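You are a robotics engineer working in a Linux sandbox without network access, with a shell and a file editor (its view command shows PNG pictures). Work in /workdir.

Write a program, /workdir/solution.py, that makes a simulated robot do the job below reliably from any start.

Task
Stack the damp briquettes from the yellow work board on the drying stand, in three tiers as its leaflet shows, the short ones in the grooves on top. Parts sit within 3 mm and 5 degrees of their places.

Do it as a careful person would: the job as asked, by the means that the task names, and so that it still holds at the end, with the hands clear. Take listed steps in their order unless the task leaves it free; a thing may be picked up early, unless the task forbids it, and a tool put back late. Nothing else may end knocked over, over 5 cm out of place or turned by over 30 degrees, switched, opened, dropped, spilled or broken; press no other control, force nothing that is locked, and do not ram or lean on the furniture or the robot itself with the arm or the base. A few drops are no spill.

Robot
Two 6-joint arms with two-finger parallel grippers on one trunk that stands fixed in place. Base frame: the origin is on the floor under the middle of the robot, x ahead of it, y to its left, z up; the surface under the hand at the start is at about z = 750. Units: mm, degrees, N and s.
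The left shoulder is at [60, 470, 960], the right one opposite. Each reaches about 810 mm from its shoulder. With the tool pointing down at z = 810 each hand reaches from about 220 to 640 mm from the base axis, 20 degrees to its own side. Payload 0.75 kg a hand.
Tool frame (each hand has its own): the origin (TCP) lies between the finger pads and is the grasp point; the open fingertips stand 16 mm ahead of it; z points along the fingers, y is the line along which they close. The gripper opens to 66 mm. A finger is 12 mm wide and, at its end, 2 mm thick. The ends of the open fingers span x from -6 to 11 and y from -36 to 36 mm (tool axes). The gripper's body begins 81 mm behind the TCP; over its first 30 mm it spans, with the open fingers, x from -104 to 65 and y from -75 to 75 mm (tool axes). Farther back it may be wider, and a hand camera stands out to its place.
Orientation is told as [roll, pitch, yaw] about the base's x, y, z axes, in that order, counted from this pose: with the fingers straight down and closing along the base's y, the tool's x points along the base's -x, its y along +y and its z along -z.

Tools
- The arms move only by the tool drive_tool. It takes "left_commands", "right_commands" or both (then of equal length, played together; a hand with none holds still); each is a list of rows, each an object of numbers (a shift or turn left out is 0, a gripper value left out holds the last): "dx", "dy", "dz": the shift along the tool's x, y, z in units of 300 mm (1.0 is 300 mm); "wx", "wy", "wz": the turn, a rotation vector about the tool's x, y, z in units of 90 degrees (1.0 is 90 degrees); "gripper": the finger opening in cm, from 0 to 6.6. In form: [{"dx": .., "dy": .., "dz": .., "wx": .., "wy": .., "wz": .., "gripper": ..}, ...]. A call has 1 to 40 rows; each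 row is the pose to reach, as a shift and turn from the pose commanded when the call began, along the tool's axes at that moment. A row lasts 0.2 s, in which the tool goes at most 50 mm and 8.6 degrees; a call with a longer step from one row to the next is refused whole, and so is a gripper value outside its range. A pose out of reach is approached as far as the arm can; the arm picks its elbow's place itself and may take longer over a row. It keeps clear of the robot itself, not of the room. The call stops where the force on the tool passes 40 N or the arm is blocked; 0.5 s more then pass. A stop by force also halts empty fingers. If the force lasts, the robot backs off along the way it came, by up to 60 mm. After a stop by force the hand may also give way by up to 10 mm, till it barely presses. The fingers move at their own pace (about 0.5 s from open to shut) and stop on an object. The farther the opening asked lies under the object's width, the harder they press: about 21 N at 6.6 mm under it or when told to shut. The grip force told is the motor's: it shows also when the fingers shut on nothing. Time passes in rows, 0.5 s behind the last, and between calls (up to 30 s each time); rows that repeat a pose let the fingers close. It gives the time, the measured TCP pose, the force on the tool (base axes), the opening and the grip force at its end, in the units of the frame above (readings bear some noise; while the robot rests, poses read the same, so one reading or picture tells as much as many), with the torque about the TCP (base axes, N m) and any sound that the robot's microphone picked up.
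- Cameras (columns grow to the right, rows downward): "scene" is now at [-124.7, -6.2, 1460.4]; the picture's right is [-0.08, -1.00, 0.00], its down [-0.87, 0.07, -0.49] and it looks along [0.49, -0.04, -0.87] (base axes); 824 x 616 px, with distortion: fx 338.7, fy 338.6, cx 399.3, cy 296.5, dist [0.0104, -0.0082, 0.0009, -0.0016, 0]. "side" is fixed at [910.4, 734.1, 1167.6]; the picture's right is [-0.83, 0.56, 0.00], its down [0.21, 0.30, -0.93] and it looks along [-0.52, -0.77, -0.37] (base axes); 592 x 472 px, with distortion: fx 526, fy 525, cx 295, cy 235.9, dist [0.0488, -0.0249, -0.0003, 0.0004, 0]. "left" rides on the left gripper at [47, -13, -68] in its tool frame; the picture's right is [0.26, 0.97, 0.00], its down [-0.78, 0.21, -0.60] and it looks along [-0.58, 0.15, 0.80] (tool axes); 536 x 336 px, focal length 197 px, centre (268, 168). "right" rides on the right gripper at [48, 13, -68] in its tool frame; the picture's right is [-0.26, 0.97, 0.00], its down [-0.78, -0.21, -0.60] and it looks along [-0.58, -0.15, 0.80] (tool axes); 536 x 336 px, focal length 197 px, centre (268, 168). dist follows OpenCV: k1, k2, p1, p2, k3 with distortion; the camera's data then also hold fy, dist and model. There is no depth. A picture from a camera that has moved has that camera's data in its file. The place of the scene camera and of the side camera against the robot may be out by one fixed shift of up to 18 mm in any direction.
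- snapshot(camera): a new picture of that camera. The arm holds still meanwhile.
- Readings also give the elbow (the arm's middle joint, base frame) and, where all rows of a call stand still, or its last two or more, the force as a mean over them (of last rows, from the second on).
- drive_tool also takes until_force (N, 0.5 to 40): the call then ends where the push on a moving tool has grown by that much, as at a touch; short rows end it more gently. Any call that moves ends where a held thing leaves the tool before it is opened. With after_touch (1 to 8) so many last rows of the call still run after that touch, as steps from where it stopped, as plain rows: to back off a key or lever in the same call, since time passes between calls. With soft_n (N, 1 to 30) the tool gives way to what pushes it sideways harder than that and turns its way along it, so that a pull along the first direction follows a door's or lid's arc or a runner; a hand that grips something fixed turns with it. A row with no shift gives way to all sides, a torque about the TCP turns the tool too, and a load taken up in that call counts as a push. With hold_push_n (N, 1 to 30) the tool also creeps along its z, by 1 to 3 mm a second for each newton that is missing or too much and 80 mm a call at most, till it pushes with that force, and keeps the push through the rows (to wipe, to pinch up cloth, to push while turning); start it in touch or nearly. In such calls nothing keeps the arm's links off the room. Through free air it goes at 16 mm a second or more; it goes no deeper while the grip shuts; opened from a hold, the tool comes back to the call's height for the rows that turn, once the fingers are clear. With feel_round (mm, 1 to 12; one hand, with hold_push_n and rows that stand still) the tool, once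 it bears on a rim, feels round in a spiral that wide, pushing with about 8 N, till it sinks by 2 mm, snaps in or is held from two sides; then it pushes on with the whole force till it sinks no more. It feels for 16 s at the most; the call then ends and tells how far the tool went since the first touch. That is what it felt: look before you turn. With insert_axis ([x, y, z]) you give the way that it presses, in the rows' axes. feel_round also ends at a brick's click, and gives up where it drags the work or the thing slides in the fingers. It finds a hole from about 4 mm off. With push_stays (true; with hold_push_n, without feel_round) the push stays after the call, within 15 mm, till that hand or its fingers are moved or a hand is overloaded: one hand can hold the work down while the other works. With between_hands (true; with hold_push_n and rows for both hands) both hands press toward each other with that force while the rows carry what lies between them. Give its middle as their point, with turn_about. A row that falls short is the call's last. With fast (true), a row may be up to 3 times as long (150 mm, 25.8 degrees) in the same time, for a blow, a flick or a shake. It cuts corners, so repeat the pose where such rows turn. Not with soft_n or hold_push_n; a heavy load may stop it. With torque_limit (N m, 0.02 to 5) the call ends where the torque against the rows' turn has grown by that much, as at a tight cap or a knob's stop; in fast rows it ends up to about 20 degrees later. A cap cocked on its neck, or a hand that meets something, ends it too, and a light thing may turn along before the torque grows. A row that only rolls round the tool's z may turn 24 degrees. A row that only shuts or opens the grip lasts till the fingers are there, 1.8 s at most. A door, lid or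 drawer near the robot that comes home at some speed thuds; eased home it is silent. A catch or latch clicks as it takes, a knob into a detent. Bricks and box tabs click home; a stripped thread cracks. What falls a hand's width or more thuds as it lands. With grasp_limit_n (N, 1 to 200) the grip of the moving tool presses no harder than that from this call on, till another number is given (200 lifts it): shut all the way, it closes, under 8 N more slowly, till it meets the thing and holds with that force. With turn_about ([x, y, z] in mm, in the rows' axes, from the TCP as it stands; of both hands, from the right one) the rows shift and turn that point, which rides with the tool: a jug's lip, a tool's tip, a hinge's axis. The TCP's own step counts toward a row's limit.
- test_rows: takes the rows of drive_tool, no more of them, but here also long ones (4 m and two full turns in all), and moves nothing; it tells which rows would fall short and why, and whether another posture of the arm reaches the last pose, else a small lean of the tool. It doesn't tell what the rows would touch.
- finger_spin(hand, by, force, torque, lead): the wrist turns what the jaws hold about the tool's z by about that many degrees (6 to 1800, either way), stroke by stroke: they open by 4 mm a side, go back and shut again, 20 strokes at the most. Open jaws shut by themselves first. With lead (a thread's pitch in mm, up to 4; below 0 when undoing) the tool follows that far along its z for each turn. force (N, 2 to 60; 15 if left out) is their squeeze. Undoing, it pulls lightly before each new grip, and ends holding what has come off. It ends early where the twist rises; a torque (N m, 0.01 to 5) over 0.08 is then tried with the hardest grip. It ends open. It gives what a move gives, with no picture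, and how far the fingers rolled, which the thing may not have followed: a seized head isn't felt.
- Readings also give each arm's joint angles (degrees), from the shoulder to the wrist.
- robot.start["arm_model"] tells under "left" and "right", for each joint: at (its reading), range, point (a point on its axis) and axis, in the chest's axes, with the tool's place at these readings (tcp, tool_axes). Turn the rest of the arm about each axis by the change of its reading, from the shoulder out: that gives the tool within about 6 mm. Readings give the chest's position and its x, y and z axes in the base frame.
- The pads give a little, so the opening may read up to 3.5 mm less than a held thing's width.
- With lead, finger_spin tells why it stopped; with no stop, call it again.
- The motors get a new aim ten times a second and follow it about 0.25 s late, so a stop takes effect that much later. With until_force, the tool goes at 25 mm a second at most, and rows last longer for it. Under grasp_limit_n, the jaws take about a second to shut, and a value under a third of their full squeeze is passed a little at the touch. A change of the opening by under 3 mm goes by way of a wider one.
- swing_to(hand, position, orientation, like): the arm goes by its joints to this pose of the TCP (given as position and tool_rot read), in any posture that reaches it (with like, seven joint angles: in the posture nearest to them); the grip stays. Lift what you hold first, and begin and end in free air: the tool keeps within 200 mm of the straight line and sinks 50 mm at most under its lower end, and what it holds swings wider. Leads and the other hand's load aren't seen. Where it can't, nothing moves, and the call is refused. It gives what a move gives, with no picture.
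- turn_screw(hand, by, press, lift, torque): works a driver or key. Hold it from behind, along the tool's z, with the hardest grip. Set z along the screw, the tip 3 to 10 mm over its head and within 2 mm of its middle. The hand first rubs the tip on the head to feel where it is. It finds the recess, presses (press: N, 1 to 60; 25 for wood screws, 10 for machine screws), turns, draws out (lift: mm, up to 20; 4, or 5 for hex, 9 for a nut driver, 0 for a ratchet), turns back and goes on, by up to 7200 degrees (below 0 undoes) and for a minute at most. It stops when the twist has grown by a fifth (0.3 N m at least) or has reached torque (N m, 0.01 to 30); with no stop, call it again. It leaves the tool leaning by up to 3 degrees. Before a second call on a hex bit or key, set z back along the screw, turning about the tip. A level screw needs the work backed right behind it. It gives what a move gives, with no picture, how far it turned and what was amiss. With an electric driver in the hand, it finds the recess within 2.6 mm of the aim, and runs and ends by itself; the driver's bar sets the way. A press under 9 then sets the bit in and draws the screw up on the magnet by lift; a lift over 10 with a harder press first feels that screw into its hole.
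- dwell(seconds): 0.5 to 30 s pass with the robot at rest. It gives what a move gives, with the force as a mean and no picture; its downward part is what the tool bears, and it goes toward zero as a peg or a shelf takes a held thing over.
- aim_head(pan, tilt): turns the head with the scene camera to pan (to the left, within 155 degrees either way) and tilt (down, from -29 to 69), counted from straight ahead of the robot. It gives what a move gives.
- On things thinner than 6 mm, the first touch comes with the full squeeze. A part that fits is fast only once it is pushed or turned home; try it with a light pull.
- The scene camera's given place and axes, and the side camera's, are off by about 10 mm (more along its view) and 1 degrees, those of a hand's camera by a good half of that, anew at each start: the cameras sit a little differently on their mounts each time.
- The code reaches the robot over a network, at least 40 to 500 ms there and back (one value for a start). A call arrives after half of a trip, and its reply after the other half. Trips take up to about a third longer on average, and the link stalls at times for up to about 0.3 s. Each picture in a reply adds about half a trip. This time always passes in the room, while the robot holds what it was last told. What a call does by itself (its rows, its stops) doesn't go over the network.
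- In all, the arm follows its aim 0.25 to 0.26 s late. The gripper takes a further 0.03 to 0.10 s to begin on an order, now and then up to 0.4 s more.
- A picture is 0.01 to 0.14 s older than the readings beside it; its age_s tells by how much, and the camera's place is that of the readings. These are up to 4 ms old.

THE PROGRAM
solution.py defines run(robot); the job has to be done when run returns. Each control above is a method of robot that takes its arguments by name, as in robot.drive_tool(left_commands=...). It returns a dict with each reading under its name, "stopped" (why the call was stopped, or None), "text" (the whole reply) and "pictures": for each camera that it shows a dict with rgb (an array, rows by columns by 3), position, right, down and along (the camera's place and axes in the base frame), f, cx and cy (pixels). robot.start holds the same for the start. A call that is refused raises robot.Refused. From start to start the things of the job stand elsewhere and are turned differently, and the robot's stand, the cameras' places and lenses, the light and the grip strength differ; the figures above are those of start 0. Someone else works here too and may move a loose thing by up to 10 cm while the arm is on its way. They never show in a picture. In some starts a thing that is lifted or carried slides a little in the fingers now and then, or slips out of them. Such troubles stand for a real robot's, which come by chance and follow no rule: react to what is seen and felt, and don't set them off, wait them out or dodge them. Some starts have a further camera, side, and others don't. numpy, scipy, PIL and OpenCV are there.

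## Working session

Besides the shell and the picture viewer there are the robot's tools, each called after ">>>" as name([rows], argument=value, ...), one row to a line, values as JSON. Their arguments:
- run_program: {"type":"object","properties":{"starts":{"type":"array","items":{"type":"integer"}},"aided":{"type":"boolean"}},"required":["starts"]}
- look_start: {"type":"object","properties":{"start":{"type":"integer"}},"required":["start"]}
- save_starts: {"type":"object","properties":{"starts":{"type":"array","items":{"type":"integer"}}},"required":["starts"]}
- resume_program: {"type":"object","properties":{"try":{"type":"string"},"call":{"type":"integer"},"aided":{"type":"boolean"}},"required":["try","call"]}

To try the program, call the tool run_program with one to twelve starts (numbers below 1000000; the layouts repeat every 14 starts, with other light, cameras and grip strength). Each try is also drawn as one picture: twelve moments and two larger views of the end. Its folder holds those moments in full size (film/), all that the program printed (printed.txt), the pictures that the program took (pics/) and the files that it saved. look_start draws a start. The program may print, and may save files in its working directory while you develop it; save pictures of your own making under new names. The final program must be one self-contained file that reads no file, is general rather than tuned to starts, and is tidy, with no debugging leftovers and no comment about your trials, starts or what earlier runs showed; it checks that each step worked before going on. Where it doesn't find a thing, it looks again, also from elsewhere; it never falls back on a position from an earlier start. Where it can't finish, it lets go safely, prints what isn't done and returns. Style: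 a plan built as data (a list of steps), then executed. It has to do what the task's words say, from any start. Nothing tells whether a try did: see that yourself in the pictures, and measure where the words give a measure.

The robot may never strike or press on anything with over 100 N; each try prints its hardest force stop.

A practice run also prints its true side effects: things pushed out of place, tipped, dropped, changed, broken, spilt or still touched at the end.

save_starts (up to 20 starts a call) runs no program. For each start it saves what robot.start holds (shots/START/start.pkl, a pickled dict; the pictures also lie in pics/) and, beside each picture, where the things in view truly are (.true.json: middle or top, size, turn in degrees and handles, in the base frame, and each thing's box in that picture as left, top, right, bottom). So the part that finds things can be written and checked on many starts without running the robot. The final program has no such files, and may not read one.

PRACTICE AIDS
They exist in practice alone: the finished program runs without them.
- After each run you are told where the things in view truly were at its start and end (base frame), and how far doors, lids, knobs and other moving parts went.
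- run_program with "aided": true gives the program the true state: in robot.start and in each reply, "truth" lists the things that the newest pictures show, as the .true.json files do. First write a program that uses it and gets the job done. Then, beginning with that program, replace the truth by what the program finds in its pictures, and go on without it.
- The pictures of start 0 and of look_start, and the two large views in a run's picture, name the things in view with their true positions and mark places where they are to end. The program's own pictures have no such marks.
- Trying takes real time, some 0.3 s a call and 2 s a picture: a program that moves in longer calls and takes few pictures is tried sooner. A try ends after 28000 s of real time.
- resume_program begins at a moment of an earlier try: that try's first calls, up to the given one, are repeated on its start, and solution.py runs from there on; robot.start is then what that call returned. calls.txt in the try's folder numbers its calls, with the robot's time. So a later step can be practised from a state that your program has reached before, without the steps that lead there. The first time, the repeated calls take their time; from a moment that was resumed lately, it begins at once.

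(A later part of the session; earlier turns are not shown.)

```bash
cd /workdir && sed -n 1330,1804p solution.py
```

```text
        chain.append((places, places.best[:, way].argmin(), way))
        if all(options.confirm(target, way) for options, target, way in chain[-1:] + chain[:-1]):
            return [options.hold(target, way) for options, target, way in chain], totals.min()
    return None, np.inf


def free_spots(world, shape, bodies, lying=False):
    """Poses on the board where a part may be set down for a while."""
    x, y = BOARD_HALF - (25, 45)
    grid = np.mgrid[-x:x:9j, -y:y:15j, 0:1].reshape(3, -1).T
    stances = [pose(RADIUS * Z)] if shape is not RAIL else [ON_FEET, ON_SIDE] if lying else [ON_FEET]
    stances = [turned(Z, angle) @ T for T in stances for angle in range(0, 360 if T is ON_SIDE else 180, 30)]
    poses = (world.board.pose @ pose(grid)[:, None] @ np.array(stances)).reshape(-1, 4, 4)
    if shape is RAIL:
        poses = poses[world.over_board(apply(poses, shape.hull.corners), -8).all(1)]
    others = [b for b in bodies if b.shape not in (BOARD, TABLE)]
    poses = poses[least_gaps(apply(poses, shape.probes[::3]), others) > 20]
    return [Body(shape, T) for T in poses]


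def plan_transfer(world, arms, parts, targets, bodies):
    """The holds by which one of these parts gets to one of these targets, or None. A held part starts from the hand."""
    shape, holder = parts[0].shape, next((arm for arm in arms if arm.held is parts[0]), None)
    ways, rolls = [(arm, grip) for arm in arms for grip in GRIPS[shape]], shape is not RAIL
    if holder is not None:
        firm = holder.grip_used.firm or (holder.grip_used.firm is not None and holder.width < 14.5)
        ways.append((holder, Grip(inverse(holder.in_hand), holder.width, holder.width + RELEASE_ROOM, 0, firm)))
    sources = Options(parts, ways, bodies, 55 * rolls)
    if holder is not None:
        sources.best[0] = np.r_[np.full(len(ways) - 1, np.inf), 0]
        sources.known[:] = True
    bodies = [b for b in bodies if len(parts) > 1 or b is not parts[0]]
    ends = Options(targets, ways, bodies, 35 * rolls)
    chain, cost = cheapest_chain(sources, Options([], ways, bodies, 0), ends)
    if cost > STOPOVER_COST + 3:
        spots = free_spots(world, shape, bodies, lying=not all(map(upright, parts)))
        chain, cost = cheapest_chain(sources, Options(spots, ways, bodies, 33 * rolls), ends)
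    return chain


# ---------------------------------------------------------------- the plan (places in the stand's frame)

Step = namedtuple("Step", "name shape places")


def tier(k):
    return [pose((x * NOTCH_PITCH, 0, FIRST_TIER + k * TIER + RADIUS), turn(Z, 90)) for x in (-1.5, -0.5, 0.5, 1.5)]


def rails(k):
    return [pose((0, y * RAIL_GAP, FIRST_TIER + k * TIER)) for y in (-0.5, 0.5)]


def grooves(*numbers):
    rise = np.sqrt(2) * RADIUS * (1 + 1 / np.cos(np.radians(GROOVE_ROLL))) - NOTCH_PITCH / 2
    return [shifted(tier(2)[k], (NOTCH_PITCH / 2, 0, rise)) for k in numbers]


PLAN = [Step("first tier", LONG, tier(0)),
        Step("first pair of rails", RAIL, rails(0)),
        Step("second tier", LONG, tier(1)),
        Step("second pair of rails", RAIL, rails(1)),
        Step("third tier", LONG, tier(2)),
        Step("middle groove", SHORT, grooves(1)),
        Step("outer grooves", SHORT, grooves(0, 2))]

# ---------------------------------------------------------------- carrying it out

PARKING = {"left": pose((260, 620, 1080), DOWN), "right": pose((240, -620, 1100), DOWN)}
HEAD = dict(pan=5, tilt=54)
PATIENCE = 11                                               # transfers in a row that may go without a part more stacked
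SQUEEZE = {LONG: 16, SHORT: 16, RAIL: 200}                  # N; the damp ones are held gently
ROUGH = np.array([1.2, 1.2, 1.5, 2.0, 2.0, 1.5])            # tolerances: mm along x, y, z and degrees about them
FINE = np.array([0.5, 0.5, 0.9, 0.8, 0.8, 0.4])
CLEARANCE = {LONG: 1.6, SHORT: 2.0, RAIL: 1.0}              # parts are lined up this high, clear of what is below
SEATED = {LONG: (3.6, 3.5, 4), SHORT: (2.8, 4.5, 4), RAIL: (4, 4, 4)}     # the misfit that a part may show at first sight
CENTRED = 1.6                                               # mm that a long one may be off when it is measured closely
DISTURBED = (3.2, 4.5, 5)                                   # the misfit at which a stacked briquette is laid anew


def misfit(part, place):
    """How far a part is from a place: mm sideways, mm in height and degrees. It may lie either way round."""
    off = inverse(place) @ part.pose
    cosine = abs(off[0, 0]) if part.shape is not RAIL else min(abs(off[0, 0]), off[2, 2])
    return np.array([size(off[:2, 3]), abs(off[2, 3]), np.degrees(np.arccos(min(cosine, 1)))])


def level_of(part):
    """The height of a briquette's middle or of a rail's beam."""
    return part.at[2] + TIER * (part.shape is RAIL)


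class Job:
    def __init__(self, robot):
        self.robot, self.world, self.eye, self.carried = robot, None, None, None
        self.arms = [Arm(robot, name) for name in PARKING]

    # ------------------------------------------------------------ looking

    def scene_view(self):
        view = View(self.robot.snapshot(camera="scene")["pictures"]["scene"])
        view.pose = view.pose if self.eye is None else self.eye
        return view

    def survey(self):
        for arm in self.arms:
            self.park(arm)
        self.world.survey(self.scene_view(), held=[arm.held for arm in self.arms])

    def look(self, arm, spans, view=None):
        """Fit what is near the hand to a picture of its camera, which also tells where the hand truly is."""
        view = view or arm.snapshot()
        if not (self.match(arm, view, spans, 1) or self.match(arm, view, (30, 10, 4), 4)):
            raise Trouble(f"the {arm.name} hand's picture does not show what was expected")
        if arm.held is not None and (arm.grain is None or arm.grain.has_moved(view)):
            self.find_in_hand(arm, view)
        return view

    def match(self, arm, view, spans, leeway):
        """Tells whether the picture shows, on the whole, what is expected. Only then is it believed."""
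        world, tool, fingers = self.world, arm.tool, arm.fingers()
        near = [p for p in world.parts if size(p.at - tool[:3, 3]) < 240 and p is not arm.held]
        wanted = [world.stand, world.board] + world.give_slack(near)
        before, view.pose, world.board.slack = [body.pose for body in wanted], tool @ arm.mount, FLAT / 4
        step, doubt = fit(view, world.bodies + fingers, wanted, arm.calibration.tool_doubt(arm.joints) * leeway, tool,
                          fingers + [p for p in world.parts if p is arm.held], spans)
        world.board.slack = None
        credit = sum((body.support - 0.6) * body.seen for body in wanted if body is world.stand or body.place is not None)
        matched = credit + max((world.board.support - 0.6) * world.board.seen, -5) > -6
        for body, T in zip(wanted, before):
            if not matched or body.support < 0.5:
                body.pose = T
        if matched:
            arm.calibration.correct(arm.joints, step, doubt)
        if arm.held is not None:
            arm.held.pose = arm.tool @ arm.in_hand
        return matched

    def find_in_hand(self, arm, view):
        """See how the held part sits between the fingers. If it has shifted there, seek it farther afield."""
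        part, bodies, firm = arm.held, self.world.bodies + arm.fingers(), arm.grip_used.firm
        start, (closing, tcp) = part.pose, inverse(arm.in_hand)[:3, 1::2].T
        view.pose, part.pivot = arm.tool @ arm.mount, pose(tcp * (part.shape is RAIL))
        part.slack = np.r_[2.5 - 2.1 * np.abs(closing), (0.8 if firm else 3) + 2.2 * np.abs(closing)]
        part.slack[3] *= 1 if part.shape is RAIL else 0.001
        fit(view, bodies, [part], spans=(10, 5, 4))
        if part.support < 0.7:
            moves = [np.zeros(6)] + [np.r_[way * mm, 0 * X] for way in (np.cross(closing, Z), Z) for mm in (-12, -6, 6, 12)]
            if abs(closing[0]) < 0.5:
                moves += [np.r_[0 * X, closing * degrees] for degrees in (-30, -20, -10, 10, 20, 30)]
            if part.shape is RAIL and not firm:
                moves += [np.r_[0 * X, X * degrees] for degrees in (-36, -24, -12, 12, 24, 36)]
            rivals = [Body(part.shape, start @ part.pivot @ step_pose(move) @ inverse(part.pivot)) for move in moves]
            for rival in rivals:
                rival.pivot, rival.slack = part.pivot, part.slack * (1.5 if firm else 2.5)
            choose(view, bodies, part, rivals, (20, 10, 5, 4), lead=8)
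        if part.shape is SHORT:
            clear = part.support > (0.55 if size(part.at - start[:3, 3]) < 3 else 0.72) and part.seen > 42
        else:
            clear = part.support > 0.45 and part.seen > 12
        if not clear:
            part.pose = start
        arm.in_hand = inverse(arm.tool) @ part.pose
        arm.grain = Grain(view, part, arm.fingers()) if clear and part.shape is SHORT else None

    @staticmethod
    def in_doubt(arm):
        """Whether it is unclear how the part sits in the hand. Over the stack, a short one hardly has an outline."""
        part = arm.held
        return arm.grain is None if part.shape is SHORT else (part.support - 0.45) * part.seen < -3

    def identify(self, arm, view, part):
        """Make sure from close by whether a briquette is long or short, or whether a rail stands or lies."""
        rivals = [Body(RAIL, T) for T in part.twins] if part.shape is RAIL else [
            Body(shape, part.pose @ pose(X * mm)) for shape in (LONG, SHORT) for mm in (-15.5, 15.5)]
        if rivals:
            choose(view, self.world.bodies + arm.fingers(), part, self.world.give_slack(rivals), (22, 8, 4), lead=5)

    def peek(self, point):
        """Look at a point from close by, with the camera of the nearer hand."""
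        arm = min(self.arms, key=lambda a: size(a.linkage.shoulder - point))
        self.clear_way_for(arm)
        self.go(arm, viewpoint(arm, point, 160, self.world.bodies), OPEN)
        return arm, self.look(arm, (14, 6, 4))

    def search(self, shape):
        """Look over the work area with the hands' cameras till a loose part of this shape is found."""
        world = self.world
        doubtful = [p.at for p in world.loose() if shape is not RAIL and world.missing(p.shape) < 0]
        grid = [(x, y, 30) for y in (0, 230, -230, -420) for x in (60, 230, -110)]
        for point in world.last_seen[shape][-1:] + doubtful + list(apply(world.board.pose, grid)):
            try:
                arm, view = self.peek(point)
            except Trouble:
                continue
            for part in [p for p in world.loose() if p.shape is not RAIL and p.seen > 30]:
                self.identify(arm, view, part)
            if not world.loose(shape):
                world.add_new(view, arm.fingers())
            if world.loose(shape):
                return
        raise Trouble(f"no further {shape.name} is to be seen")

    def calibrate(self, arm):
        """Find the camera on the hand by the fingers' outline, and the hand in the world by the stand."""
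        world, good = self.world, 0
        for distance, opening in ((190, OPEN), (120, 36), (240, 50), (160, OPEN), (200, 36), (140, 50)):
            self.go(arm, viewpoint(arm, world.stand.at, distance, world.bodies), opening)
            view, fingers = arm.snapshot(), arm.fingers()
            fit(view, fingers, fingers, np.diag([5, 5, 5, 0.4, 0.4, 0.4]) ** 2 / (1 + 3 * good), spans=(45, 14, 6, 4))
            if sum(finger.support for finger in fingers) < 1.35:
                continue
            arm.mount = inverse(arm.tool) @ view.pose
            if not good:
                arm.calibration = Calibration(arm.linkage)
                view.pose, doubt = arm.tool @ arm.mount, arm.calibration.tool_doubt(arm.joints)
                arm.calibration.correct(arm.joints, align(view, world.bodies + arm.fingers(), doubt, arm.tool), doubt)
            matched = self.match(arm, view, (14, 6, 4), 1)
            good = good + 1 if matched and world.stand.seen > 100 and world.stand.support > 0.7 else 0
            if good == 2:
                return self.park(arm)
        raise Trouble(f"the {arm.name} hand's camera does not find the stand")

    # ------------------------------------------------------------ moving

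    def go(self, arm, joints, opening=None):
        obstacles = [b for b in self.world.bodies if b is not arm.held]
        arm.travel(route(arm, joints, obstacles, max(arm.width, opening or 0)), opening)

    def park(self, arm):
        joints = arm.linkage.solve(PARKING[arm.name])
        if np.abs(arm.joints - joints).max() > 5:
            self.go(arm, joints)

    def clear_way_for(self, arm):
        for other in self.arms:
            if other is not arm:
                self.park(other)

    def get_ready(self):
        for arm in self.arms:
            here = arm.linkage.forward(arm.joints)
            above = shifted(here, Z * max(PARKING[arm.name][2, 3] - here[2, 3], 0))
            arm.travel([arm.linkage.solve(T, 30) for T in (above, PARKING[arm.name])], OPEN)
            arm.take_aim()
        self.robot.aim_head(**HEAD)
        view = self.scene_view()
        self.world, self.eye = World(view), view.pose
        for arm in self.arms:
            self.calibrate(arm)

    def take(self, hold):
        """Look at a part from above, close in, grip it, lift it and see how it sits in the hand."""
        arm, grip, part = hold.arm, hold.grip, hold.target
        shape, stance = part.shape, upright(part)

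        def tool(back):
            return part.pose @ hold.turn @ grip.pose @ pose(-back * Z)

        self.clear_way_for(arm)
        self.go(arm, arm.calibration.solve(tool(75)), grip.opening)
        for back, spans in ((34, (22, 8, 4)), (3, (10, 5, 4))):
            view = self.look(arm, spans)
            if back > 30:
                self.identify(arm, view, part)
            if part.support < 0.55:
                self.world.forget(part)
                self.world.mirages.append(part.at)
            if part.support < 0.55 or part.shape is not shape or upright(part) != stance:
                raise Trouble(f"the {shape.name} is not where it seemed to be")
            arm.glide(tool(back))
        arm.settle(tool(0), ROUGH)
        arm.grip(0, SQUEEZE[shape])
        if abs(arm.width - grip.width + 1) > (4 if grip.firm else 7):
            arm.grip(grip.opening)
            arm.glide(tool(60))
            raise Trouble(f"the fingers did not close properly on the {shape.name}")
        arm.held, arm.in_hand, arm.grip_used, arm.grain = part, inverse(grip.pose), grip, None
        self.carried, part.twins = part, []
        arm.glide(shifted(arm.tool, 30 * Z))
        self.look(arm, (14, 6, 4))
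        if self.in_doubt(arm):
            self.go(arm, arm.calibration.solve(shifted(arm.tool, 50 * Z)))
            self.look(arm, (14, 6, 4))

    def put(self, hold):
        """Bring the held part over its target, line it up by eye, lower it, let go and see how it sits."""
        arm, part, target = hold.arm, hold.arm.held, hold.target
        on_pegs = part.shape is RAIL and target.place is not None
        last, tolerance = 19.0 if on_pegs else CLEARANCE[part.shape], ROUGH if target.place is None else FINE

        def tool(above):
            return shifted(target.pose, above * Z) @ hold.turn @ inverse(arm.in_hand)

        def look(spans):
            self.look(arm, spans)
            if target.place is not None and self.in_doubt(arm):
                arm.grip_used = arm.grip_used._replace(firm=None)
                raise Slid(f"it is not clear how the {part.shape.name} sits in the hand")

        self.go(arm, arm.calibration.solve(tool(last + 28)))
        look((12, 5, 4))
        arm.glide(tool(last + 4))
        for leeway in np.linspace(1.4, 2.6, 7):
            arm.settle(tool(last), tolerance)
            look((6, 4))
            if (np.abs(step_between(arm.tool, tool(last))) > leeway * tolerance).any():
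                continue
            if not on_pegs:
                break
            arm.glide(tool(-3), pace=6, free=False)
            self.look(arm, (10, 5, 4))
            if (misfit(part, target.pose) < (2.5, 2.5, 2)).all():
                break
            arm.glide(tool(last + 4), free=False)
        else:
            raise Trouble(f"the {part.shape.name} could not be brought home")
        self.release(arm)
        view = self.look(arm, (10, 5, 4))
        if target.place is not None:
            self.check_seat(arm, view, part, target)

    def check_seat(self, arm, view, part, target):
        """Count a part as stacked if it is seen in its place. A long one is measured again, as resting in its notches."""
        seated = part.support > 0.5 and (misfit(part, target.pose) < SEATED[part.shape]).all()
        if seated and part.shape is not SHORT:
            part.pose, part.place = target.pose, target.place
        if seated and part.shape is LONG:
            fit(view, self.world.bodies + arm.fingers(), self.world.give_slack([part]), spans=(10, 5, 4))
            seated = misfit(part, target.pose)[0] < CENTRED
        part.place = target.place if seated else None
        if not seated:
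            raise Trouble(f"the {part.shape.name} does not sit in its place")

    def release(self, arm):
        part, arm.held, self.carried = arm.held, None, None
        part.pose = part.pose if part.shape is RAIL else shifted(levelled(part.pose), -CLEARANCE[part.shape] * Z)
        arm.grip(arm.width + RELEASE_ROOM)
        arm.glide(arm.tool @ pose(-40 * Z))

    # ------------------------------------------------------------ the steps

    def open_places(self, step):
        places = [Body(step.shape, self.world.stand.pose @ place, place) for place in step.places]
        return [p for p in places if not any(part.place is p.place for part in self.world.parts)]

    def plan(self, parts, targets, bodies=None):
        return plan_transfer(self.world, self.arms, parts, targets, bodies or self.world.bodies)

    def carry(self, chain, targets):
        """Do the first stage of a chain. Where to put the part is decided anew once it is seen in the hand."""
        if chain is not None and self.carried is None:
            self.attempt(self.take, chain[0])
            chain = self.plan([self.carried], targets)
        if chain is None:
            raise Trouble(f"no hand can bring the {targets[0].shape.name} there")
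        self.attempt(self.put, chain[1])

    @staticmethod
    def attempt(action, hold):
        """Take or put. If that fails, the same hold is less likely to be chosen again."""
        try:
            action(hold)
        except Trouble as trouble:
            if not isinstance(trouble, Slid):
                hold.arm.mishaps.append(hold.target.pose @ hold.turn @ hold.grip.pose)
            raise

    def make_room(self, parts, places):
        """Set aside a loose part that is in the way of those that are wanted."""
        world = self.world
        chain = self.plan(parts, places, [b for b in world.bodies if b not in world.loose()])
        if chain is None:
            raise Trouble(f"no hand reaches a {parts[0].shape.name}")

        def hindrance(body):
            return sum(min(crowding(h.arm, (h.target.pose @ h.turn @ h.grip.pose)[None], [h.grip.opening], [body])[0], 50)
                       + max(22 - gaps(apply(h.target.pose, h.target.shape.probes), [body]).min(), 0) for h in chain)

        blocker = max((p for p in world.loose() if p is not chain[0].target), key=hindrance, default=None)
        spots = [s for s in free_spots(world, blocker.shape, world.bodies)[::5] if not hindrance(s)] if blocker else []
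        if not spots:
            raise Trouble(f"there is no room to handle a {parts[0].shape.name}")
        self.carry(self.plan([blocker], spots), spots)

    def transfer(self, step):
        """Bring one part to a place of the step, or at least nearer to that."""
        world, targets = self.world, self.open_places(step)
        astray = [self.carried] if self.carried else sorted(filter(world.on_stand, world.loose()), key=level_of)[-1:]
        if astray and astray[0].shape is not step.shape:
            targets = free_spots(world, astray[0].shape, world.bodies)
        elif not world.loose(step.shape):
            self.search(step.shape)
        parts = astray or world.loose(step.shape)
        chain = self.plan(parts, targets)
        if chain is None and not astray:
            self.peek(parts[0].at)
            chain = self.plan(parts, targets)
        if chain is None and not astray:
            self.make_room(parts, targets)
        else:
            self.carry(chain, targets)

    def inspect(self):
        """An uncovered briquette that was seen out of its place loses that, and so do the short ones on it."""
        stacked = [p for p in self.world.parts if p.place is not None]
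        top = max((level_of(p) for p in stacked if p.shape is not SHORT), default=0)
        for part in [p for p in stacked if p.shape is not RAIL and level_of(p) > top - 10 and p.seen > 25]:
            if part.place is not None and (misfit(part, self.world.stand.pose @ part.place) > DISTURBED).any():
                print(f"a {part.shape.name} has been pushed out of its place")
                for other in stacked:
                    if other is part or (size(other.at - part.at) < 45 and other.at[2] > part.at[2] + 10):
                        other.place = None

    def note_loss(self):
        """If the carried part has left the hand, it is expected straight below on the stand, or sought anew."""
        part, world = self.carried, self.world
        if part is not None and all(arm.held is None for arm in self.arms):
            part.pose, self.carried = shifted(part.pose, -room_below(part, world.bodies) * Z), None
            if not world.on_stand(part):
                world.forget(part)

    def to_do(self):
        return [step for step in PLAN if self.world is None or self.open_places(step)]

    def stack(self):
        """Work on the first step with an open place, till there is none. Give up when that gets nowhere."""
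        most = idle = troubles = 0
        while steps := self.to_do():
            try:
                if self.carried is None or troubles % 3 == 2:
                    self.survey()
                self.transfer(steps[0])
                troubles = 0
            except (Trouble, self.robot.Refused) as trouble:
                print(f"{steps[0].name}: {trouble}")
                self.note_loss()
                troubles += 1
            self.inspect()
            stacked = len(self.world.parts) - len(self.world.loose())
            most, idle = max(most, stacked), 0 if stacked > most else idle + 1
            if idle > PATIENCE:
                raise Trouble(f"the {steps[0].name} makes no headway")

    def set_down(self, arm):
        """Put the held part on a free spot of the board, or else on whatever is straight below it."""
        for _ in range(3):
            with contextlib.suppress(Trouble):
                if arm.held is not None:
                    spots = free_spots(self.world, arm.held.shape, self.world.bodies)
                    self.carry(self.plan([arm.held], spots), spots)
        if arm.held is not None:
            arm.glide(shifted(arm.tool, (3 - room_below(arm.held, self.world.bodies)) * Z), free=False)
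            self.release(arm)

    def finish(self):
        """Set down what is still held, and take the hands away."""
        for arm in self.arms if self.world else ():
            for action in (self.set_down, self.park):
                try:
                    action(arm)
                except (Trouble, self.robot.Refused) as trouble:
                    print(trouble)


def run(robot):
    job = Job(robot)
    try:
        job.get_ready()
        job.stack()
    except Exception as trouble:
        print(f"Stopped: {trouble}.")
    job.finish()
    left = ", ".join(step.name for step in job.to_do())
    print(f"Not done: {left}." if left else "All briquettes are stacked.")
```

>>> run_program(starts=[98,99,100,101,102,103,104,105,106,107,108,109])

```text
start 98: the program ran to its end; ended at 981 s after 538 calls; force stops 0; side effects: none; picture: runs/018_start98/film.png
truly, at the start (base frame, mm): long damp briquette middle [274.0, 329.0, 776.0], turned -92.0 degrees; long damp briquette middle [330.0, 329.0, 776.0], turned 90.0 degrees; long damp briquette middle [386.0, 329.0, 776.0], turned -88.0 degrees; long damp briquette middle [442.0, 329.0, 776.0], turned -91.0 degrees; notched rail middle [423.0, 109.0, 794.0], turned -90.0 degrees; notched rail middle [470.0, 109.0, 794.0], turned -90.0 degrees; long damp briquette middle [498.0, 329.0, 776.0], turned 91.0 degrees; long damp briquette middle [554.0, 329.0, 776.0], turned -92.0 degrees; long damp briquette middle [274.0, -111.0, 776.0], turned -90.0 degrees; long damp briquette middle [330.0, -111.0, 776.0], turned 92.0 degrees; notched rail middle [557.0, 113.0, 794.0], turned -88.0 degrees; notched rail middle [641.0, -24.0, 785.0], turned -91.0 degrees; long damp briquette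 middle [386.0, -111.0, 776.0], turned -91.0 degrees; long damp briquette middle [305.0, -321.0, 767.0], turned -68.0 degrees; long damp briquette middle [498.0, -111.0, 776.0], turned 88.0 degrees; long damp briquette middle [554.0, -111.0, 776.0], turned -90.0 degrees
truly, at the end (base frame, mm): long damp briquette middle [319.0, 190.0, 804.0], turned 1.0 degrees; long damp briquette middle [318.0, 83.0, 804.0], turned -179.0 degrees; long damp briquette middle [318.0, 135.0, 804.0], turned 1.0 degrees; long damp briquette middle [320.0, 191.0, 860.0], turned 1.0 degrees; notched rail middle [291.0, 109.0, 822.0], turned -90.0 degrees; notched rail middle [347.0, 109.0, 822.0], turned -90.0 degrees; long damp briquette middle [318.0, 28.0, 804.0], turned -180.0 degrees; long damp briquette middle [318.0, 137.0, 860.0], turned 1.0 degrees; long damp briquette middle [318.0, 190.0, 916.0], turned -179.0 degrees; long damp briquette middle [319.0, 136.0, 916.0], turned 0.0 degrees; notched rail middle [290.0, 109.0, 878.0], turned 90.0 degrees; notched rail middle [347.0, 109.0, 878.0], turned -90.0 degrees; long damp briquette middle [319.0, 82.0, 860.0], turned -179.0 degrees; long damp briquette middle [319.0, 27.0, 860.0], turned 0.0 degrees; long damp briquette middle [318.0, 28.0, 916.0], turned 0.0 degrees; long damp briquette middle [318.0, 82.0, 916.0], turned -179.0 degrees
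All briquettes are stacked.

start 99: the program ran to its end; ended at 1120 s after 606 calls; force stops 0; side effects: none; picture: runs/018_start99/film.png
truly, at the start (base frame, mm): long damp briquette middle [324.0, 329.0, 776.0], turned -92.0 degrees; long damp briquette middle [380.0, 329.0, 776.0], turned 90.0 degrees; long damp briquette middle [436.0, 329.0, 776.0], turned -88.0 degrees; long damp briquette middle [492.0, 329.0, 776.0], turned -91.0 degrees; notched rail middle [473.0, 109.0, 794.0], turned -90.0 degrees; notched rail middle [520.0, 109.0, 794.0], turned -90.0 degrees; long damp briquette middle [548.0, 329.0, 776.0], turned 91.0 degrees; long damp briquette middle [604.0, 329.0, 776.0], turned -92.0 degrees; long damp briquette middle [324.0, -111.0, 776.0], turned -90.0 degrees; long damp briquette middle [380.0, -111.0, 776.0], turned 92.0 degrees; notched rail middle [567.0, 109.0, 794.0], turned -90.0 degrees; notched rail middle [614.0, 109.0, 794.0], turned -90.0 degrees; long damp briquette middle [436.0, -111.0, 776.0], turned -91.0 degrees; long damp briquette middle [492.0, -111.0, 776.0], turned -89.0 degrees; long damp briquette middle [712.0, -149.0, 767.0], turned 172.0 degrees; long damp briquette middle [604.0, -111.0, 776.0], turned -90.0 degrees
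truly, at the end (base frame, mm): long damp briquette middle [368.0, 190.0, 804.0], turned 1.0 degrees; long damp briquette middle [369.0, 136.0, 804.0], turned -179.0 degrees; long damp briquette middle [368.0, 82.0, 804.0], turned 1.0 degrees; long damp briquette middle [368.0, 29.0, 804.0], turned 1.0 degrees; notched rail middle [341.0, 110.0, 822.0], turned -90.0 degrees; notched rail middle [397.0, 109.0, 822.0], turned 90.0 degrees; long damp briquette middle [368.0, 191.0, 860.0], turned 179.0 degrees; long damp briquette middle [369.0, 137.0, 860.0], turned 0.0 degrees; long damp briquette middle [369.0, 83.0, 860.0], turned -1.0 degrees; long damp briquette middle [370.0, 137.0, 916.0], turned 0.0 degrees; notched rail middle [340.0, 110.0, 878.0], turned 90.0 degrees; notched rail middle [397.0, 109.0, 878.0], turned -90.0 degrees; long damp briquette middle [369.0, 28.0, 916.0], turned -179.0 degrees; long damp briquette middle [368.0, 28.0, 860.0], turned 179.0 degrees; long damp briquette middle [368.0, 190.0, 916.0], turned -180.0 degrees; long damp briquette middle [368.0, 81.0, 916.0], turned 179.0 degrees
third tier: the long briquette does not sit in its place
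outer grooves: it is not clear how the short briquette sits in the hand
outer grooves: it is not clear how the short briquette sits in the hand
All briquettes are stacked.

start 100: the program ran to its end; ended at 983 s after 565 calls; force stops 0; side effects: none; picture: runs/018_start100/film.png
truly, at the start (base frame, mm): long damp briquette middle [274.0, 279.0, 776.0], turned -92.0 degrees; long damp briquette middle [330.0, 279.0, 776.0], turned 90.0 degrees; long damp briquette middle [386.0, 279.0, 776.0], turned -88.0 degrees; long damp briquette middle [442.0, 279.0, 776.0], turned -91.0 degrees; notched rail middle [423.0, 59.0, 794.0], turned -90.0 degrees; notched rail middle [470.0, 59.0, 794.0], turned -90.0 degrees; long damp briquette middle [486.0, 346.0, 776.0], turned 86.0 degrees; long damp briquette middle [554.0, 279.0, 776.0], turned -92.0 degrees; long damp briquette middle [274.0, -161.0, 776.0], turned -90.0 degrees; long damp briquette middle [330.0, -161.0, 776.0], turned 92.0 degrees; notched rail middle [517.0, 59.0, 794.0], turned -90.0 degrees; notched rail middle [564.0, 59.0, 794.0], turned -90.0 degrees; long damp briquette middle [386.0, -161.0, 776.0], turned -91.0 degrees; long damp briquette middle [442.0, -161.0, 776.0], turned -89.0 degrees; long damp briquette middle [522.0, -128.0, 776.0], turned 56.0 degrees; long damp briquette middle [652.0, -209.0, 767.0], turned 5.0 degrees
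truly, at the end (base frame, mm): long damp briquette middle [319.0, 86.0, 860.0], turned -179.0 degrees; long damp briquette middle [318.0, 140.0, 804.0], turned -179.0 degrees; long damp briquette middle [318.0, 86.0, 804.0], turned 1.0 degrees; long damp briquette middle [318.0, 32.0, 804.0], turned 0.0 degrees; notched rail middle [290.0, 60.0, 822.0], turned -90.0 degrees; notched rail middle [347.0, 59.0, 822.0], turned -90.0 degrees; long damp briquette middle [320.0, 86.0, 916.0], turned 1.0 degrees; long damp briquette middle [318.0, 140.0, 860.0], turned 1.0 degrees; long damp briquette middle [318.0, -22.0, 804.0], turned -179.0 degrees; long damp briquette middle [319.0, 32.0, 916.0], turned 1.0 degrees; notched rail middle [291.0, 59.0, 878.0], turned 90.0 degrees; notched rail middle [348.0, 58.0, 878.0], turned -90.0 degrees; long damp briquette middle [319.0, -23.0, 916.0], turned -180.0 degrees; long damp briquette middle [319.0, -22.0, 860.0], turned -179.0 degrees; long damp briquette middle [319.0, 32.0, 860.0], turned 0.0 degrees; long damp briquette middle [320.0, 140.0, 916.0], turned 0.0 degrees
outer grooves: it is not clear how the short briquette sits in the hand
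All briquettes are stacked.

start 101: the program ran to its end; ended at 1117 s after 580 calls; force stops 0; side effects: none; picture: runs/018_start101/film.png
truly, at the start (base frame, mm): long damp briquette middle [252.0, 430.0, 776.0], turned -81.0 degrees; long damp briquette middle [330.0, 379.0, 776.0], turned 90.0 degrees; long damp briquette middle [386.0, 379.0, 776.0], turned -88.0 degrees; long damp briquette middle [424.0, 438.0, 776.0], turned -89.0 degrees; notched rail middle [423.0, 159.0, 794.0], turned -90.0 degrees; notched rail middle [470.0, 159.0, 794.0], turned -90.0 degrees; long damp briquette middle [498.0, 379.0, 776.0], turned 91.0 degrees; long damp briquette middle [554.0, 379.0, 776.0], turned -92.0 degrees; long damp briquette middle [274.0, -61.0, 776.0], turned -90.0 degrees; long damp briquette middle [330.0, -61.0, 776.0], turned 92.0 degrees; notched rail middle [517.0, 159.0, 794.0], turned -90.0 degrees; notched rail middle [580.0, 175.0, 794.0], turned 93.0 degrees; long damp briquette middle [386.0, -61.0, 776.0], turned -91.0 degrees; long damp briquette middle [442.0, -61.0, 776.0], turned -89.0 degrees; long damp briquette middle [498.0, -61.0, 776.0], turned 88.0 degrees; long damp briquette middle [665.0, -75.0, 767.0], turned -31.0 degrees
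truly, at the end (base frame, mm): long damp briquette middle [318.0, 132.0, 860.0], turned -179.0 degrees; long damp briquette middle [318.0, 241.0, 804.0], turned -179.0 degrees; long damp briquette middle [319.0, 186.0, 804.0], turned 1.0 degrees; long damp briquette middle [320.0, 241.0, 860.0], turned 1.0 degrees; notched rail middle [291.0, 159.0, 822.0], turned -90.0 degrees; notched rail middle [347.0, 159.0, 822.0], turned -90.0 degrees; long damp briquette middle [319.0, 131.0, 804.0], turned -179.0 degrees; long damp briquette middle [319.0, 78.0, 804.0], turned 1.0 degrees; long damp briquette middle [319.0, 187.0, 860.0], turned 1.0 degrees; long damp briquette middle [319.0, 240.0, 916.0], turned 180.0 degrees; notched rail middle [291.0, 159.0, 878.0], turned -90.0 degrees; notched rail middle [347.0, 159.0, 878.0], turned -90.0 degrees; long damp briquette middle [319.0, 186.0, 916.0], turned 1.0 degrees; long damp briquette middle [319.0, 78.0, 860.0], turned -179.0 degrees; long damp briquette middle [319.0, 78.0, 916.0], turned 1.0 degrees; long damp briquette middle [320.0, 132.0, 916.0], turned 180.0 degrees
third tier: the long briquette does not sit in its place
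All briquettes are stacked.

start 102: the program ran to its end; ended at 536 s after 219 calls; force stops 0; side effects: none; picture: runs/018_start102/film.png
truly, at the start (base frame, mm): long damp briquette middle [346.0, 293.0, 776.0], turned 79.0 degrees; long damp briquette middle [430.0, 279.0, 776.0], turned 90.0 degrees; long damp briquette middle [486.0, 279.0, 776.0], turned -88.0 degrees; long damp briquette middle [542.0, 279.0, 776.0], turned -91.0 degrees; notched rail middle [523.0, 59.0, 794.0], turned -90.0 degrees; notched rail middle [570.0, 59.0, 794.0], turned -90.0 degrees; long damp briquette middle [598.0, 279.0, 776.0], turned 91.0 degrees; long damp briquette middle [654.0, 279.0, 776.0], turned -92.0 degrees; long damp briquette middle [374.0, -161.0, 776.0], turned -90.0 degrees; long damp briquette middle [430.0, -161.0, 776.0], turned 92.0 degrees; notched rail middle [617.0, 59.0, 794.0], turned -90.0 degrees; notched rail middle [664.0, 59.0, 794.0], turned -90.0 degrees; long damp briquette middle [486.0, -161.0, 776.0], turned -91.0 degrees; long damp briquette middle [558.0, -148.0, 776.0], turned -152.0 degrees; long damp briquette middle [739.0, -181.0, 767.0], turned -60.0 degrees; long damp briquette middle [654.0, -161.0, 776.0], turned -90.0 degrees
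truly, at the end (base frame, mm): long damp briquette middle [346.0, 293.0, 776.0], turned 80.0 degrees; long damp briquette middle [419.0, 140.0, 804.0], turned -179.0 degrees; long damp briquette middle [418.0, 86.0, 804.0], turned 1.0 degrees; long damp briquette middle [418.0, 33.0, 804.0], turned 1.0 degrees; notched rail middle [448.0, 59.0, 822.0], turned -90.0 degrees; notched rail middle [577.0, 60.0, 772.0], turned -89.0 degrees; long damp briquette middle [598.0, 279.0, 776.0], turned 91.0 degrees; long damp briquette middle [654.0, 279.0, 776.0], turned -92.0 degrees; long damp briquette middle [420.0, -21.0, 804.0], turned 0.0 degrees; long damp briquette middle [430.0, -161.0, 776.0], turned 92.0 degrees; notched rail middle [649.0, 60.0, 772.0], turned -92.0 degrees; notched rail middle [722.0, 59.0, 766.0], turned -90.0 degrees; long damp briquette middle [486.0, -161.0, 776.0], turned -91.0 degrees; long damp briquette middle [558.0, -148.0, 776.0], turned -152.0 degrees; long damp briquette middle [739.0, -181.0, 767.0], turned -60.0 degrees; long damp briquette middle [654.0, -161.0, 776.0], turned -90.0 degrees
first pair of rails: the fingers did not close properly on the rail
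first pair of rails: the rail is not where it seemed to be
first pair of rails: the rail is not where it seemed to be
first pair of rails: the rail is not where it seemed to be
first pair of rails: no hand reaches a rail
first pair of rails: no hand reaches a rail
first pair of rails: no hand reaches a rail
first pair of rails: no hand reaches a rail
first pair of rails: no hand reaches a rail
first pair of rails: no hand reaches a rail
first pair of rails: no hand reaches a rail
first pair of rails: no hand reaches a rail
Stopped: the first pair of rails makes no headway.
Not done: first pair of rails, second tier, second pair of rails, third tier, middle groove, outer grooves.

start 103: the program ran to its end; ended at 1159 s after 579 calls; force stops 0; side effects: none; picture: runs/018_start103/film.png
truly, at the start (base frame, mm): long damp briquette middle [274.0, 279.0, 776.0], turned -92.0 degrees; long damp briquette middle [330.0, 279.0, 776.0], turned 90.0 degrees; long damp briquette middle [386.0, 279.0, 776.0], turned -88.0 degrees; long damp briquette middle [442.0, 279.0, 776.0], turned -91.0 degrees; notched rail middle [423.0, 59.0, 794.0], turned -90.0 degrees; notched rail middle [470.0, 59.0, 794.0], turned -90.0 degrees; long damp briquette middle [498.0, 279.0, 776.0], turned 91.0 degrees; long damp briquette middle [554.0, 279.0, 776.0], turned -92.0 degrees; long damp briquette middle [279.0, -236.0, 776.0], turned 3.0 degrees; long damp briquette middle [264.0, -147.0, 776.0], turned -20.0 degrees; notched rail middle [517.0, 59.0, 794.0], turned -90.0 degrees; notched rail middle [564.0, 59.0, 794.0], turned -90.0 degrees; long damp briquette middle [386.0, -161.0, 776.0], turned -91.0 degrees; long damp briquette middle [442.0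, -161.0, 776.0], turned -89.0 degrees; long damp briquette middle [521.0, -158.0, 776.0], turned 148.0 degrees; long damp briquette middle [680.0, -166.0, 767.0], turned -127.0 degrees
truly, at the end (base frame, mm): long damp briquette middle [319.0, 32.0, 804.0], turned -180.0 degrees; long damp briquette middle [318.0, 85.0, 804.0], turned -179.0 degrees; long damp briquette middle [321.0, 139.0, 804.0], turned -180.0 degrees; long damp briquette middle [319.0, 86.0, 860.0], turned 0.0 degrees; notched rail middle [291.0, 58.0, 822.0], turned -90.0 degrees; notched rail middle [347.0, 58.0, 822.0], turned 90.0 degrees; long damp briquette middle [321.0, 32.0, 860.0], turned -179.0 degrees; long damp briquette middle [318.0, 140.0, 860.0], turned 0.0 degrees; long damp briquette middle [320.0, -21.0, 804.0], turned 0.0 degrees; long damp briquette middle [317.0, 140.0, 916.0], turned -180.0 degrees; notched rail middle [291.0, 58.0, 878.0], turned 90.0 degrees; notched rail middle [347.0, 58.0, 878.0], turned -90.0 degrees; long damp briquette middle [319.0, 32.0, 916.0], turned -179.0 degrees; long damp briquette middle [320.0, -23.0, 860.0], turned -179.0 degrees; long damp briquette middle [319.0, -24.0, 916.0], turned -180.0 degrees; long damp briquette middle [319.0, 86.0, 916.0], turned 180.0 degrees
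first tier: the long briquette does not sit in its place
All briquettes are stacked.

start 104: the program ran to its end; ended at 922 s after 531 calls; force stops 0; side effects: none; picture: runs/018_start104/film.png
truly, at the start (base frame, mm): long damp briquette middle [274.0, 279.0, 776.0], turned -92.0 degrees; long damp briquette middle [330.0, 279.0, 776.0], turned 90.0 degrees; long damp briquette middle [386.0, 279.0, 776.0], turned -88.0 degrees; long damp briquette middle [442.0, 279.0, 776.0], turned -91.0 degrees; notched rail middle [423.0, 59.0, 794.0], turned -90.0 degrees; notched rail middle [470.0, 59.0, 794.0], turned -90.0 degrees; long damp briquette middle [498.0, 279.0, 776.0], turned 91.0 degrees; long damp briquette middle [546.0, 339.0, 776.0], turned 112.0 degrees; long damp briquette middle [253.0, -218.0, 776.0], turned -76.0 degrees; long damp briquette middle [330.0, -161.0, 776.0], turned 92.0 degrees; notched rail middle [627.0, -89.0, 785.0], turned 90.0 degrees; notched rail middle [532.0, 47.0, 794.0], turned 84.0 degrees; long damp briquette middle [386.0, -161.0, 776.0], turned -91.0 degrees; long damp briquette middle [442.0, -161.0, 776.0], turned -89.0 degrees; long damp briquette middle [498.0, -161.0, 776.0], turned 88.0 degrees; long damp briquette middle [554.0, -161.0, 776.0], turned -90.0 degrees
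truly, at the end (base frame, mm): long damp briquette middle [320.0, 140.0, 804.0], turned 1.0 degrees; long damp briquette middle [319.0, 86.0, 804.0], turned -179.0 degrees; long damp briquette middle [318.0, 32.0, 804.0], turned 1.0 degrees; long damp briquette middle [319.0, 140.0, 860.0], turned 1.0 degrees; notched rail middle [291.0, 58.0, 822.0], turned -90.0 degrees; notched rail middle [347.0, 59.0, 822.0], turned -90.0 degrees; long damp briquette middle [319.0, 86.0, 860.0], turned -179.0 degrees; long damp briquette middle [318.0, 32.0, 916.0], turned -179.0 degrees; long damp briquette middle [318.0, -24.0, 917.0], turned -179.0 degrees; long damp briquette middle [319.0, -22.0, 804.0], turned 0.0 degrees; notched rail middle [291.0, 58.0, 878.0], turned 90.0 degrees; notched rail middle [347.0, 59.0, 878.0], turned 90.0 degrees; long damp briquette middle [320.0, 141.0, 916.0], turned -179.0 degrees; long damp briquette middle [319.0, -22.0, 860.0], turned -180.0 degrees; long damp briquette middle [320.0, 32.0, 860.0], turned 0.0 degrees; long damp briquette middle [318.0, 86.0, 916.0], turned -180.0 degrees
third tier: the long briquette does not sit in its place
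All briquettes are stacked.

start 105: the program ran to its end; ended at 999 s after 592 calls; force stops 0; side effects: none; picture: runs/018_start105/film.png
truly, at the start (base frame, mm): long damp briquette middle [274.0, 329.0, 776.0], turned -92.0 degrees; long damp briquette middle [330.0, 329.0, 776.0], turned 90.0 degrees; long damp briquette middle [386.0, 329.0, 776.0], turned -88.0 degrees; long damp briquette middle [442.0, 329.0, 776.0], turned -91.0 degrees; notched rail middle [423.0, 109.0, 794.0], turned -90.0 degrees; notched rail middle [470.0, 109.0, 794.0], turned -90.0 degrees; long damp briquette middle [610.0, 213.0, 767.0], turned 92.0 degrees; long damp briquette middle [513.0, 341.0, 776.0], turned 103.0 degrees; long damp briquette middle [274.0, -111.0, 776.0], turned -90.0 degrees; long damp briquette middle [330.0, -111.0, 776.0], turned 92.0 degrees; notched rail middle [517.0, 109.0, 794.0], turned -90.0 degrees; notched rail middle [564.0, 109.0, 794.0], turned -90.0 degrees; long damp briquette middle [386.0, -111.0, 776.0], turned -91.0 degrees; long damp briquette middle [442.0, -111.0, 776.0], turned -89.0 degrees; long damp briquette middle [629.0, -65.0, 767.0], turned -79.0 degrees; long damp briquette middle [622.0, -166.0, 772.0], turned 6.0 degrees
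truly, at the end (base frame, mm): long damp briquette middle [318.0, 190.0, 860.0], turned -180.0 degrees; long damp briquette middle [319.0, 28.0, 804.0], turned -179.0 degrees; long damp briquette middle [318.0, 136.0, 804.0], turned 1.0 degrees; long damp briquette middle [318.0, 82.0, 804.0], turned 1.0 degrees; notched rail middle [290.0, 109.0, 822.0], turned -90.0 degrees; notched rail middle [347.0, 108.0, 822.0], turned -90.0 degrees; long damp briquette middle [319.0, 191.0, 916.0], turned -180.0 degrees; long damp briquette middle [319.0, 189.0, 804.0], turned -180.0 degrees; long damp briquette middle [319.0, 28.0, 916.0], turned -179.0 degrees; long damp briquette middle [318.0, 135.0, 860.0], turned 0.0 degrees; notched rail middle [290.0, 110.0, 878.0], turned 90.0 degrees; notched rail middle [347.0, 109.0, 878.0], turned 90.0 degrees; long damp briquette middle [318.0, 29.0, 860.0], turned -180.0 degrees; long damp briquette middle [319.0, 82.0, 860.0], turned 0.0 degrees; long damp briquette middle [319.0, 82.0, 916.0], turned -180.0 degrees; long damp briquette middle [320.0, 137.0, 916.0], turned -180.0 degrees
All briquettes are stacked.

start 106: the program ran to its end; ended at 1117 s after 511 calls; force stops 0; side effects: none; picture: runs/018_start106/film.png
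truly, at the start (base frame, mm): long damp briquette middle [274.0, 279.0, 776.0], turned -92.0 degrees; long damp briquette middle [330.0, 279.0, 776.0], turned 90.0 degrees; long damp briquette middle [386.0, 279.0, 776.0], turned -88.0 degrees; long damp briquette middle [428.0, 335.0, 776.0], turned -100.0 degrees; notched rail middle [423.0, 59.0, 794.0], turned -90.0 degrees; notched rail middle [470.0, 59.0, 794.0], turned -90.0 degrees; long damp briquette middle [579.0, 191.0, 776.0], turned 165.0 degrees; long damp briquette middle [511.0, 276.0, 776.0], turned 136.0 degrees; long damp briquette middle [274.0, -161.0, 776.0], turned -90.0 degrees; long damp briquette middle [265.0, -359.0, 767.0], turned 75.0 degrees; notched rail middle [517.0, 59.0, 794.0], turned -90.0 degrees; notched rail middle [611.0, 0.0, 785.0], turned -88.0 degrees; long damp briquette middle [310.0, -126.0, 776.0], turned -92.0 degrees; long damp briquette middle [407.0, -147.0, 776.0], turned 59.0 degrees; long damp briquette middle [498.0, -161.0, 776.0], turned 88.0 degrees; long damp briquette middle [554.0, -161.0, 776.0], turned -90.0 degrees
truly, at the end (base frame, mm): long damp briquette middle [319.0, 86.0, 860.0], turned -179.0 degrees; long damp briquette middle [319.0, 85.0, 804.0], turned -179.0 degrees; long damp briquette middle [319.0, 32.0, 804.0], turned 1.0 degrees; long damp briquette middle [320.0, 140.0, 860.0], turned 1.0 degrees; notched rail middle [291.0, 58.0, 822.0], turned -90.0 degrees; notched rail middle [347.0, 58.0, 822.0], turned 90.0 degrees; long damp briquette middle [318.0, 140.0, 916.0], turned -179.0 degrees; long damp briquette middle [320.0, 140.0, 804.0], turned -180.0 degrees; long damp briquette middle [320.0, 32.0, 916.0], turned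 -179.0 degrees; long damp briquette middle [319.0, 32.0, 860.0], turned -179.0 degrees; notched rail middle [291.0, 57.0, 878.0], turned 90.0 degrees; notched rail middle [348.0, 58.0, 878.0], turned 90.0 degrees; long damp briquette middle [318.0, 85.0, 916.0], turned -179.0 degrees; long damp briquette middle [320.0, -22.0, 804.0], turned 0.0 degrees; long damp briquette middle [319.0, -23.0, 860.0], turned 1.0 degrees; long damp briquette middle [318.0, -23.0, 916.0], turned -179.0 degrees
outer grooves: it is not clear how the short briquette sits in the hand
All briquettes are stacked.

start 107: the program ran to its end; ended at 955 s after 536 calls; force stops 0; side effects: none; picture: runs/018_start107/film.png
truly, at the start (base frame, mm): long damp briquette middle [245.0, 261.0, 776.0], turned 86.0 degrees; long damp briquette middle [330.0, 229.0, 776.0], turned 90.0 degrees; long damp briquette middle [386.0, 229.0, 776.0], turned -88.0 degrees; long damp briquette middle [442.0, 229.0, 776.0], turned -91.0 degrees; notched rail middle [423.0, 9.0, 794.0], turned -90.0 degrees; notched rail middle [470.0, 9.0, 794.0], turned -90.0 degrees; long damp briquette middle [498.0, 229.0, 776.0], turned 91.0 degrees; long damp briquette middle [561.0, 238.0, 776.0], turned 76.0 degrees; long damp briquette middle [274.0, -211.0, 776.0], turned -90.0 degrees; long damp briquette middle [330.0, -211.0, 776.0], turned 92.0 degrees; notched rail middle [517.0, 9.0, 794.0], turned -90.0 degrees; notched rail middle [564.0, 9.0, 794.0], turned -90.0 degrees; long damp briquette middle [386.0, -211.0, 776.0], turned -91.0 degrees; long damp briquette middle [442.0, -211.0, 776.0], turned -89.0 degrees; long damp briquette middle [658.0, -224.0, 767.0],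 turned -2.0 degrees; long damp briquette middle [615.0, -14.0, 767.0], turned -80.0 degrees
truly, at the end (base frame, mm): long damp briquette middle [318.0, 36.0, 916.0], turned 0.0 degrees; long damp briquette middle [319.0, 90.0, 804.0], turned -179.0 degrees; long damp briquette middle [319.0, 36.0, 804.0], turned 1.0 degrees; long damp briquette middle [321.0, 89.0, 860.0], turned 1.0 degrees; notched rail middle [291.0, 8.0, 822.0], turned -90.0 degrees; notched rail middle [348.0, 8.0, 822.0], turned -90.0 degrees; long damp briquette middle [319.0, 36.0, 860.0], turned -179.0 degrees; long damp briquette middle [319.0, 90.0, 916.0], turned -179.0 degrees; long damp briquette middle [319.0, -71.0, 804.0], turned -180.0 degrees; long damp briquette middle [318.0, -18.0, 804.0], turned 0.0 degrees; notched rail middle [348.0, 8.0, 878.0], turned -90.0 degrees; notched rail middle [292.0, 7.0, 878.0], turned -90.0 degrees; long damp briquette middle [320.0, -18.0, 860.0], turned 0.0 degrees; long damp briquette middle [318.0, -73.0, 860.0], turned -179.0 degrees; long damp briquette middle [319.0, -73.0, 916.0], turned 0.0 degrees; long damp briquette middle [319.0, -22.0, 917.0], turned 0.0 degrees
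outer grooves: the short briquette does not sit in its place
outer grooves: the short briquette is not where it seemed to be
outer grooves: it is not clear how the short briquette sits in the hand
All briquettes are stacked.

start 108: the program ran to its end; ended at 983 s after 549 calls; force stops 0; side effects: none; picture: runs/018_start108/film.png
truly, at the start (base frame, mm): long damp briquette middle [274.0, 329.0, 776.0], turned -92.0 degrees; long damp briquette middle [330.0, 329.0, 776.0], turned 90.0 degrees; long damp briquette middle [386.0, 329.0, 776.0], turned -88.0 degrees; long damp briquette middle [442.0, 329.0, 776.0], turned -91.0 degrees; notched rail middle [423.0, 109.0, 794.0], turned -90.0 degrees; notched rail middle [470.0, 109.0, 794.0], turned -90.0 degrees; long damp briquette middle [485.0, 329.0, 776.0], turned -87.0 degrees; long damp briquette middle [552.0, 349.0, 776.0], turned 62.0 degrees; long damp briquette middle [292.0, -112.0, 776.0], turned -162.0 degrees; long damp briquette middle [280.0, -314.0, 767.0], turned -40.0 degrees; notched rail middle [517.0, 109.0, 794.0], turned -90.0 degrees; notched rail middle [564.0, 109.0, 794.0], turned -90.0 degrees; long damp briquette middle [386.0, -111.0, 776.0], turned -91.0 degrees; long damp briquette middle [442.0, -111.0, 776.0], turned -89.0 degrees; long damp briquette middle [498.0, -111.0, 776.0], turned 88.0 degrees; long damp briquette middle [670.0, -162.0, 767.0], turned 65.0 degrees
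truly, at the end (base frame, mm): long damp briquette middle [319.0, 190.0, 804.0], turned 0.0 degrees; long damp briquette middle [319.0, 82.0, 804.0], turned -179.0 degrees; long damp briquette middle [319.0, 136.0, 804.0], turned 1.0 degrees; long damp briquette middle [318.0, 190.0, 860.0], turned 0.0 degrees; notched rail middle [290.0, 109.0, 822.0], turned -90.0 degrees; notched rail middle [347.0, 109.0, 822.0], turned -90.0 degrees; long damp briquette middle [318.0, 136.0, 860.0], turned 1.0 degrees; long damp briquette middle [319.0, 29.0, 804.0], turned -179.0 degrees; long damp briquette middle [319.0, 190.0, 916.0], turned -180.0 degrees; long damp briquette middle [318.0, 28.0, 860.0], turned -179.0 degrees; notched rail middle [290.0, 108.0, 878.0], turned 90.0 degrees; notched rail middle [347.0, 109.0, 878.0], turned 90.0 degrees; long damp briquette middle [319.0, 136.0, 916.0], turned -179.0 degrees; long damp briquette middle [319.0, 82.0, 860.0], turned 0.0 degrees; long damp briquette middle [319.0, 27.0, 916.0], turned 0.0 degrees; long damp briquette middle [318.0, 81.0, 916.0], turned -1.0 degrees
All briquettes are stacked.

start 109: the program ran to its end; ended at 899 s after 545 calls; force stops 0; side effects: none; picture: runs/018_start109/film.png
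truly, at the start (base frame, mm): long damp briquette middle [262.0, 420.0, 776.0], turned -94.0 degrees; long damp briquette middle [330.0, 379.0, 776.0], turned 90.0 degrees; long damp briquette middle [386.0, 379.0, 776.0], turned -88.0 degrees; long damp briquette middle [442.0, 379.0, 776.0], turned -91.0 degrees; notched rail middle [423.0, 159.0, 794.0], turned -90.0 degrees; notched rail middle [470.0, 159.0, 794.0], turned -90.0 degrees; long damp briquette middle [498.0, 379.0, 776.0], turned 91.0 degrees; long damp briquette middle [556.0, 424.0, 776.0], turned -114.0 degrees; long damp briquette middle [274.0, -61.0, 776.0], turned -90.0 degrees; long damp briquette middle [330.0, -61.0, 776.0], turned 92.0 degrees; notched rail middle [517.0, 159.0, 794.0], turned -90.0 degrees; notched rail middle [564.0, 159.0, 794.0], turned -90.0 degrees; long damp briquette middle [386.0, -61.0, 776.0], turned -91.0 degrees; long damp briquette middle [442.0, -61.0, 776.0], turned -89.0 degrees; long damp briquette middle [498.0, -61.0, 776.0], turned 88.0 degrees; long damp briquette middle [679.0, -72.0, 767.0], turned 166.0 degrees
truly, at the end (base frame, mm): long damp briquette middle [318.0, 132.0, 860.0], turned -180.0 degrees; long damp briquette middle [318.0, 133.0, 804.0], turned -179.0 degrees; long damp briquette middle [320.0, 240.0, 804.0], turned 1.0 degrees; long damp briquette middle [319.0, 186.0, 804.0], turned 1.0 degrees; notched rail middle [291.0, 159.0, 822.0], turned -90.0 degrees; notched rail middle [347.0, 159.0, 822.0], turned -90.0 degrees; long damp briquette middle [319.0, 240.0, 860.0], turned -179.0 degrees; long damp briquette middle [320.0, 78.0, 804.0], turned 1.0 degrees; long damp briquette middle [319.0, 186.0, 860.0],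 turned 1.0 degrees; long damp briquette middle [318.0, 240.0, 916.0], turned 180.0 degrees; notched rail middle [291.0, 159.0, 878.0], turned 90.0 degrees; notched rail middle [348.0, 158.0, 878.0], turned 90.0 degrees; long damp briquette middle [320.0, 78.0, 916.0], turned 0.0 degrees; long damp briquette middle [319.0, 78.0, 860.0], turned -179.0 degrees; long damp briquette middle [319.0, 186.0, 916.0], turned 0.0 degrees; long damp briquette middle [319.0, 132.0, 916.0], turned 0.0 degrees
All briquettes are stacked.
```

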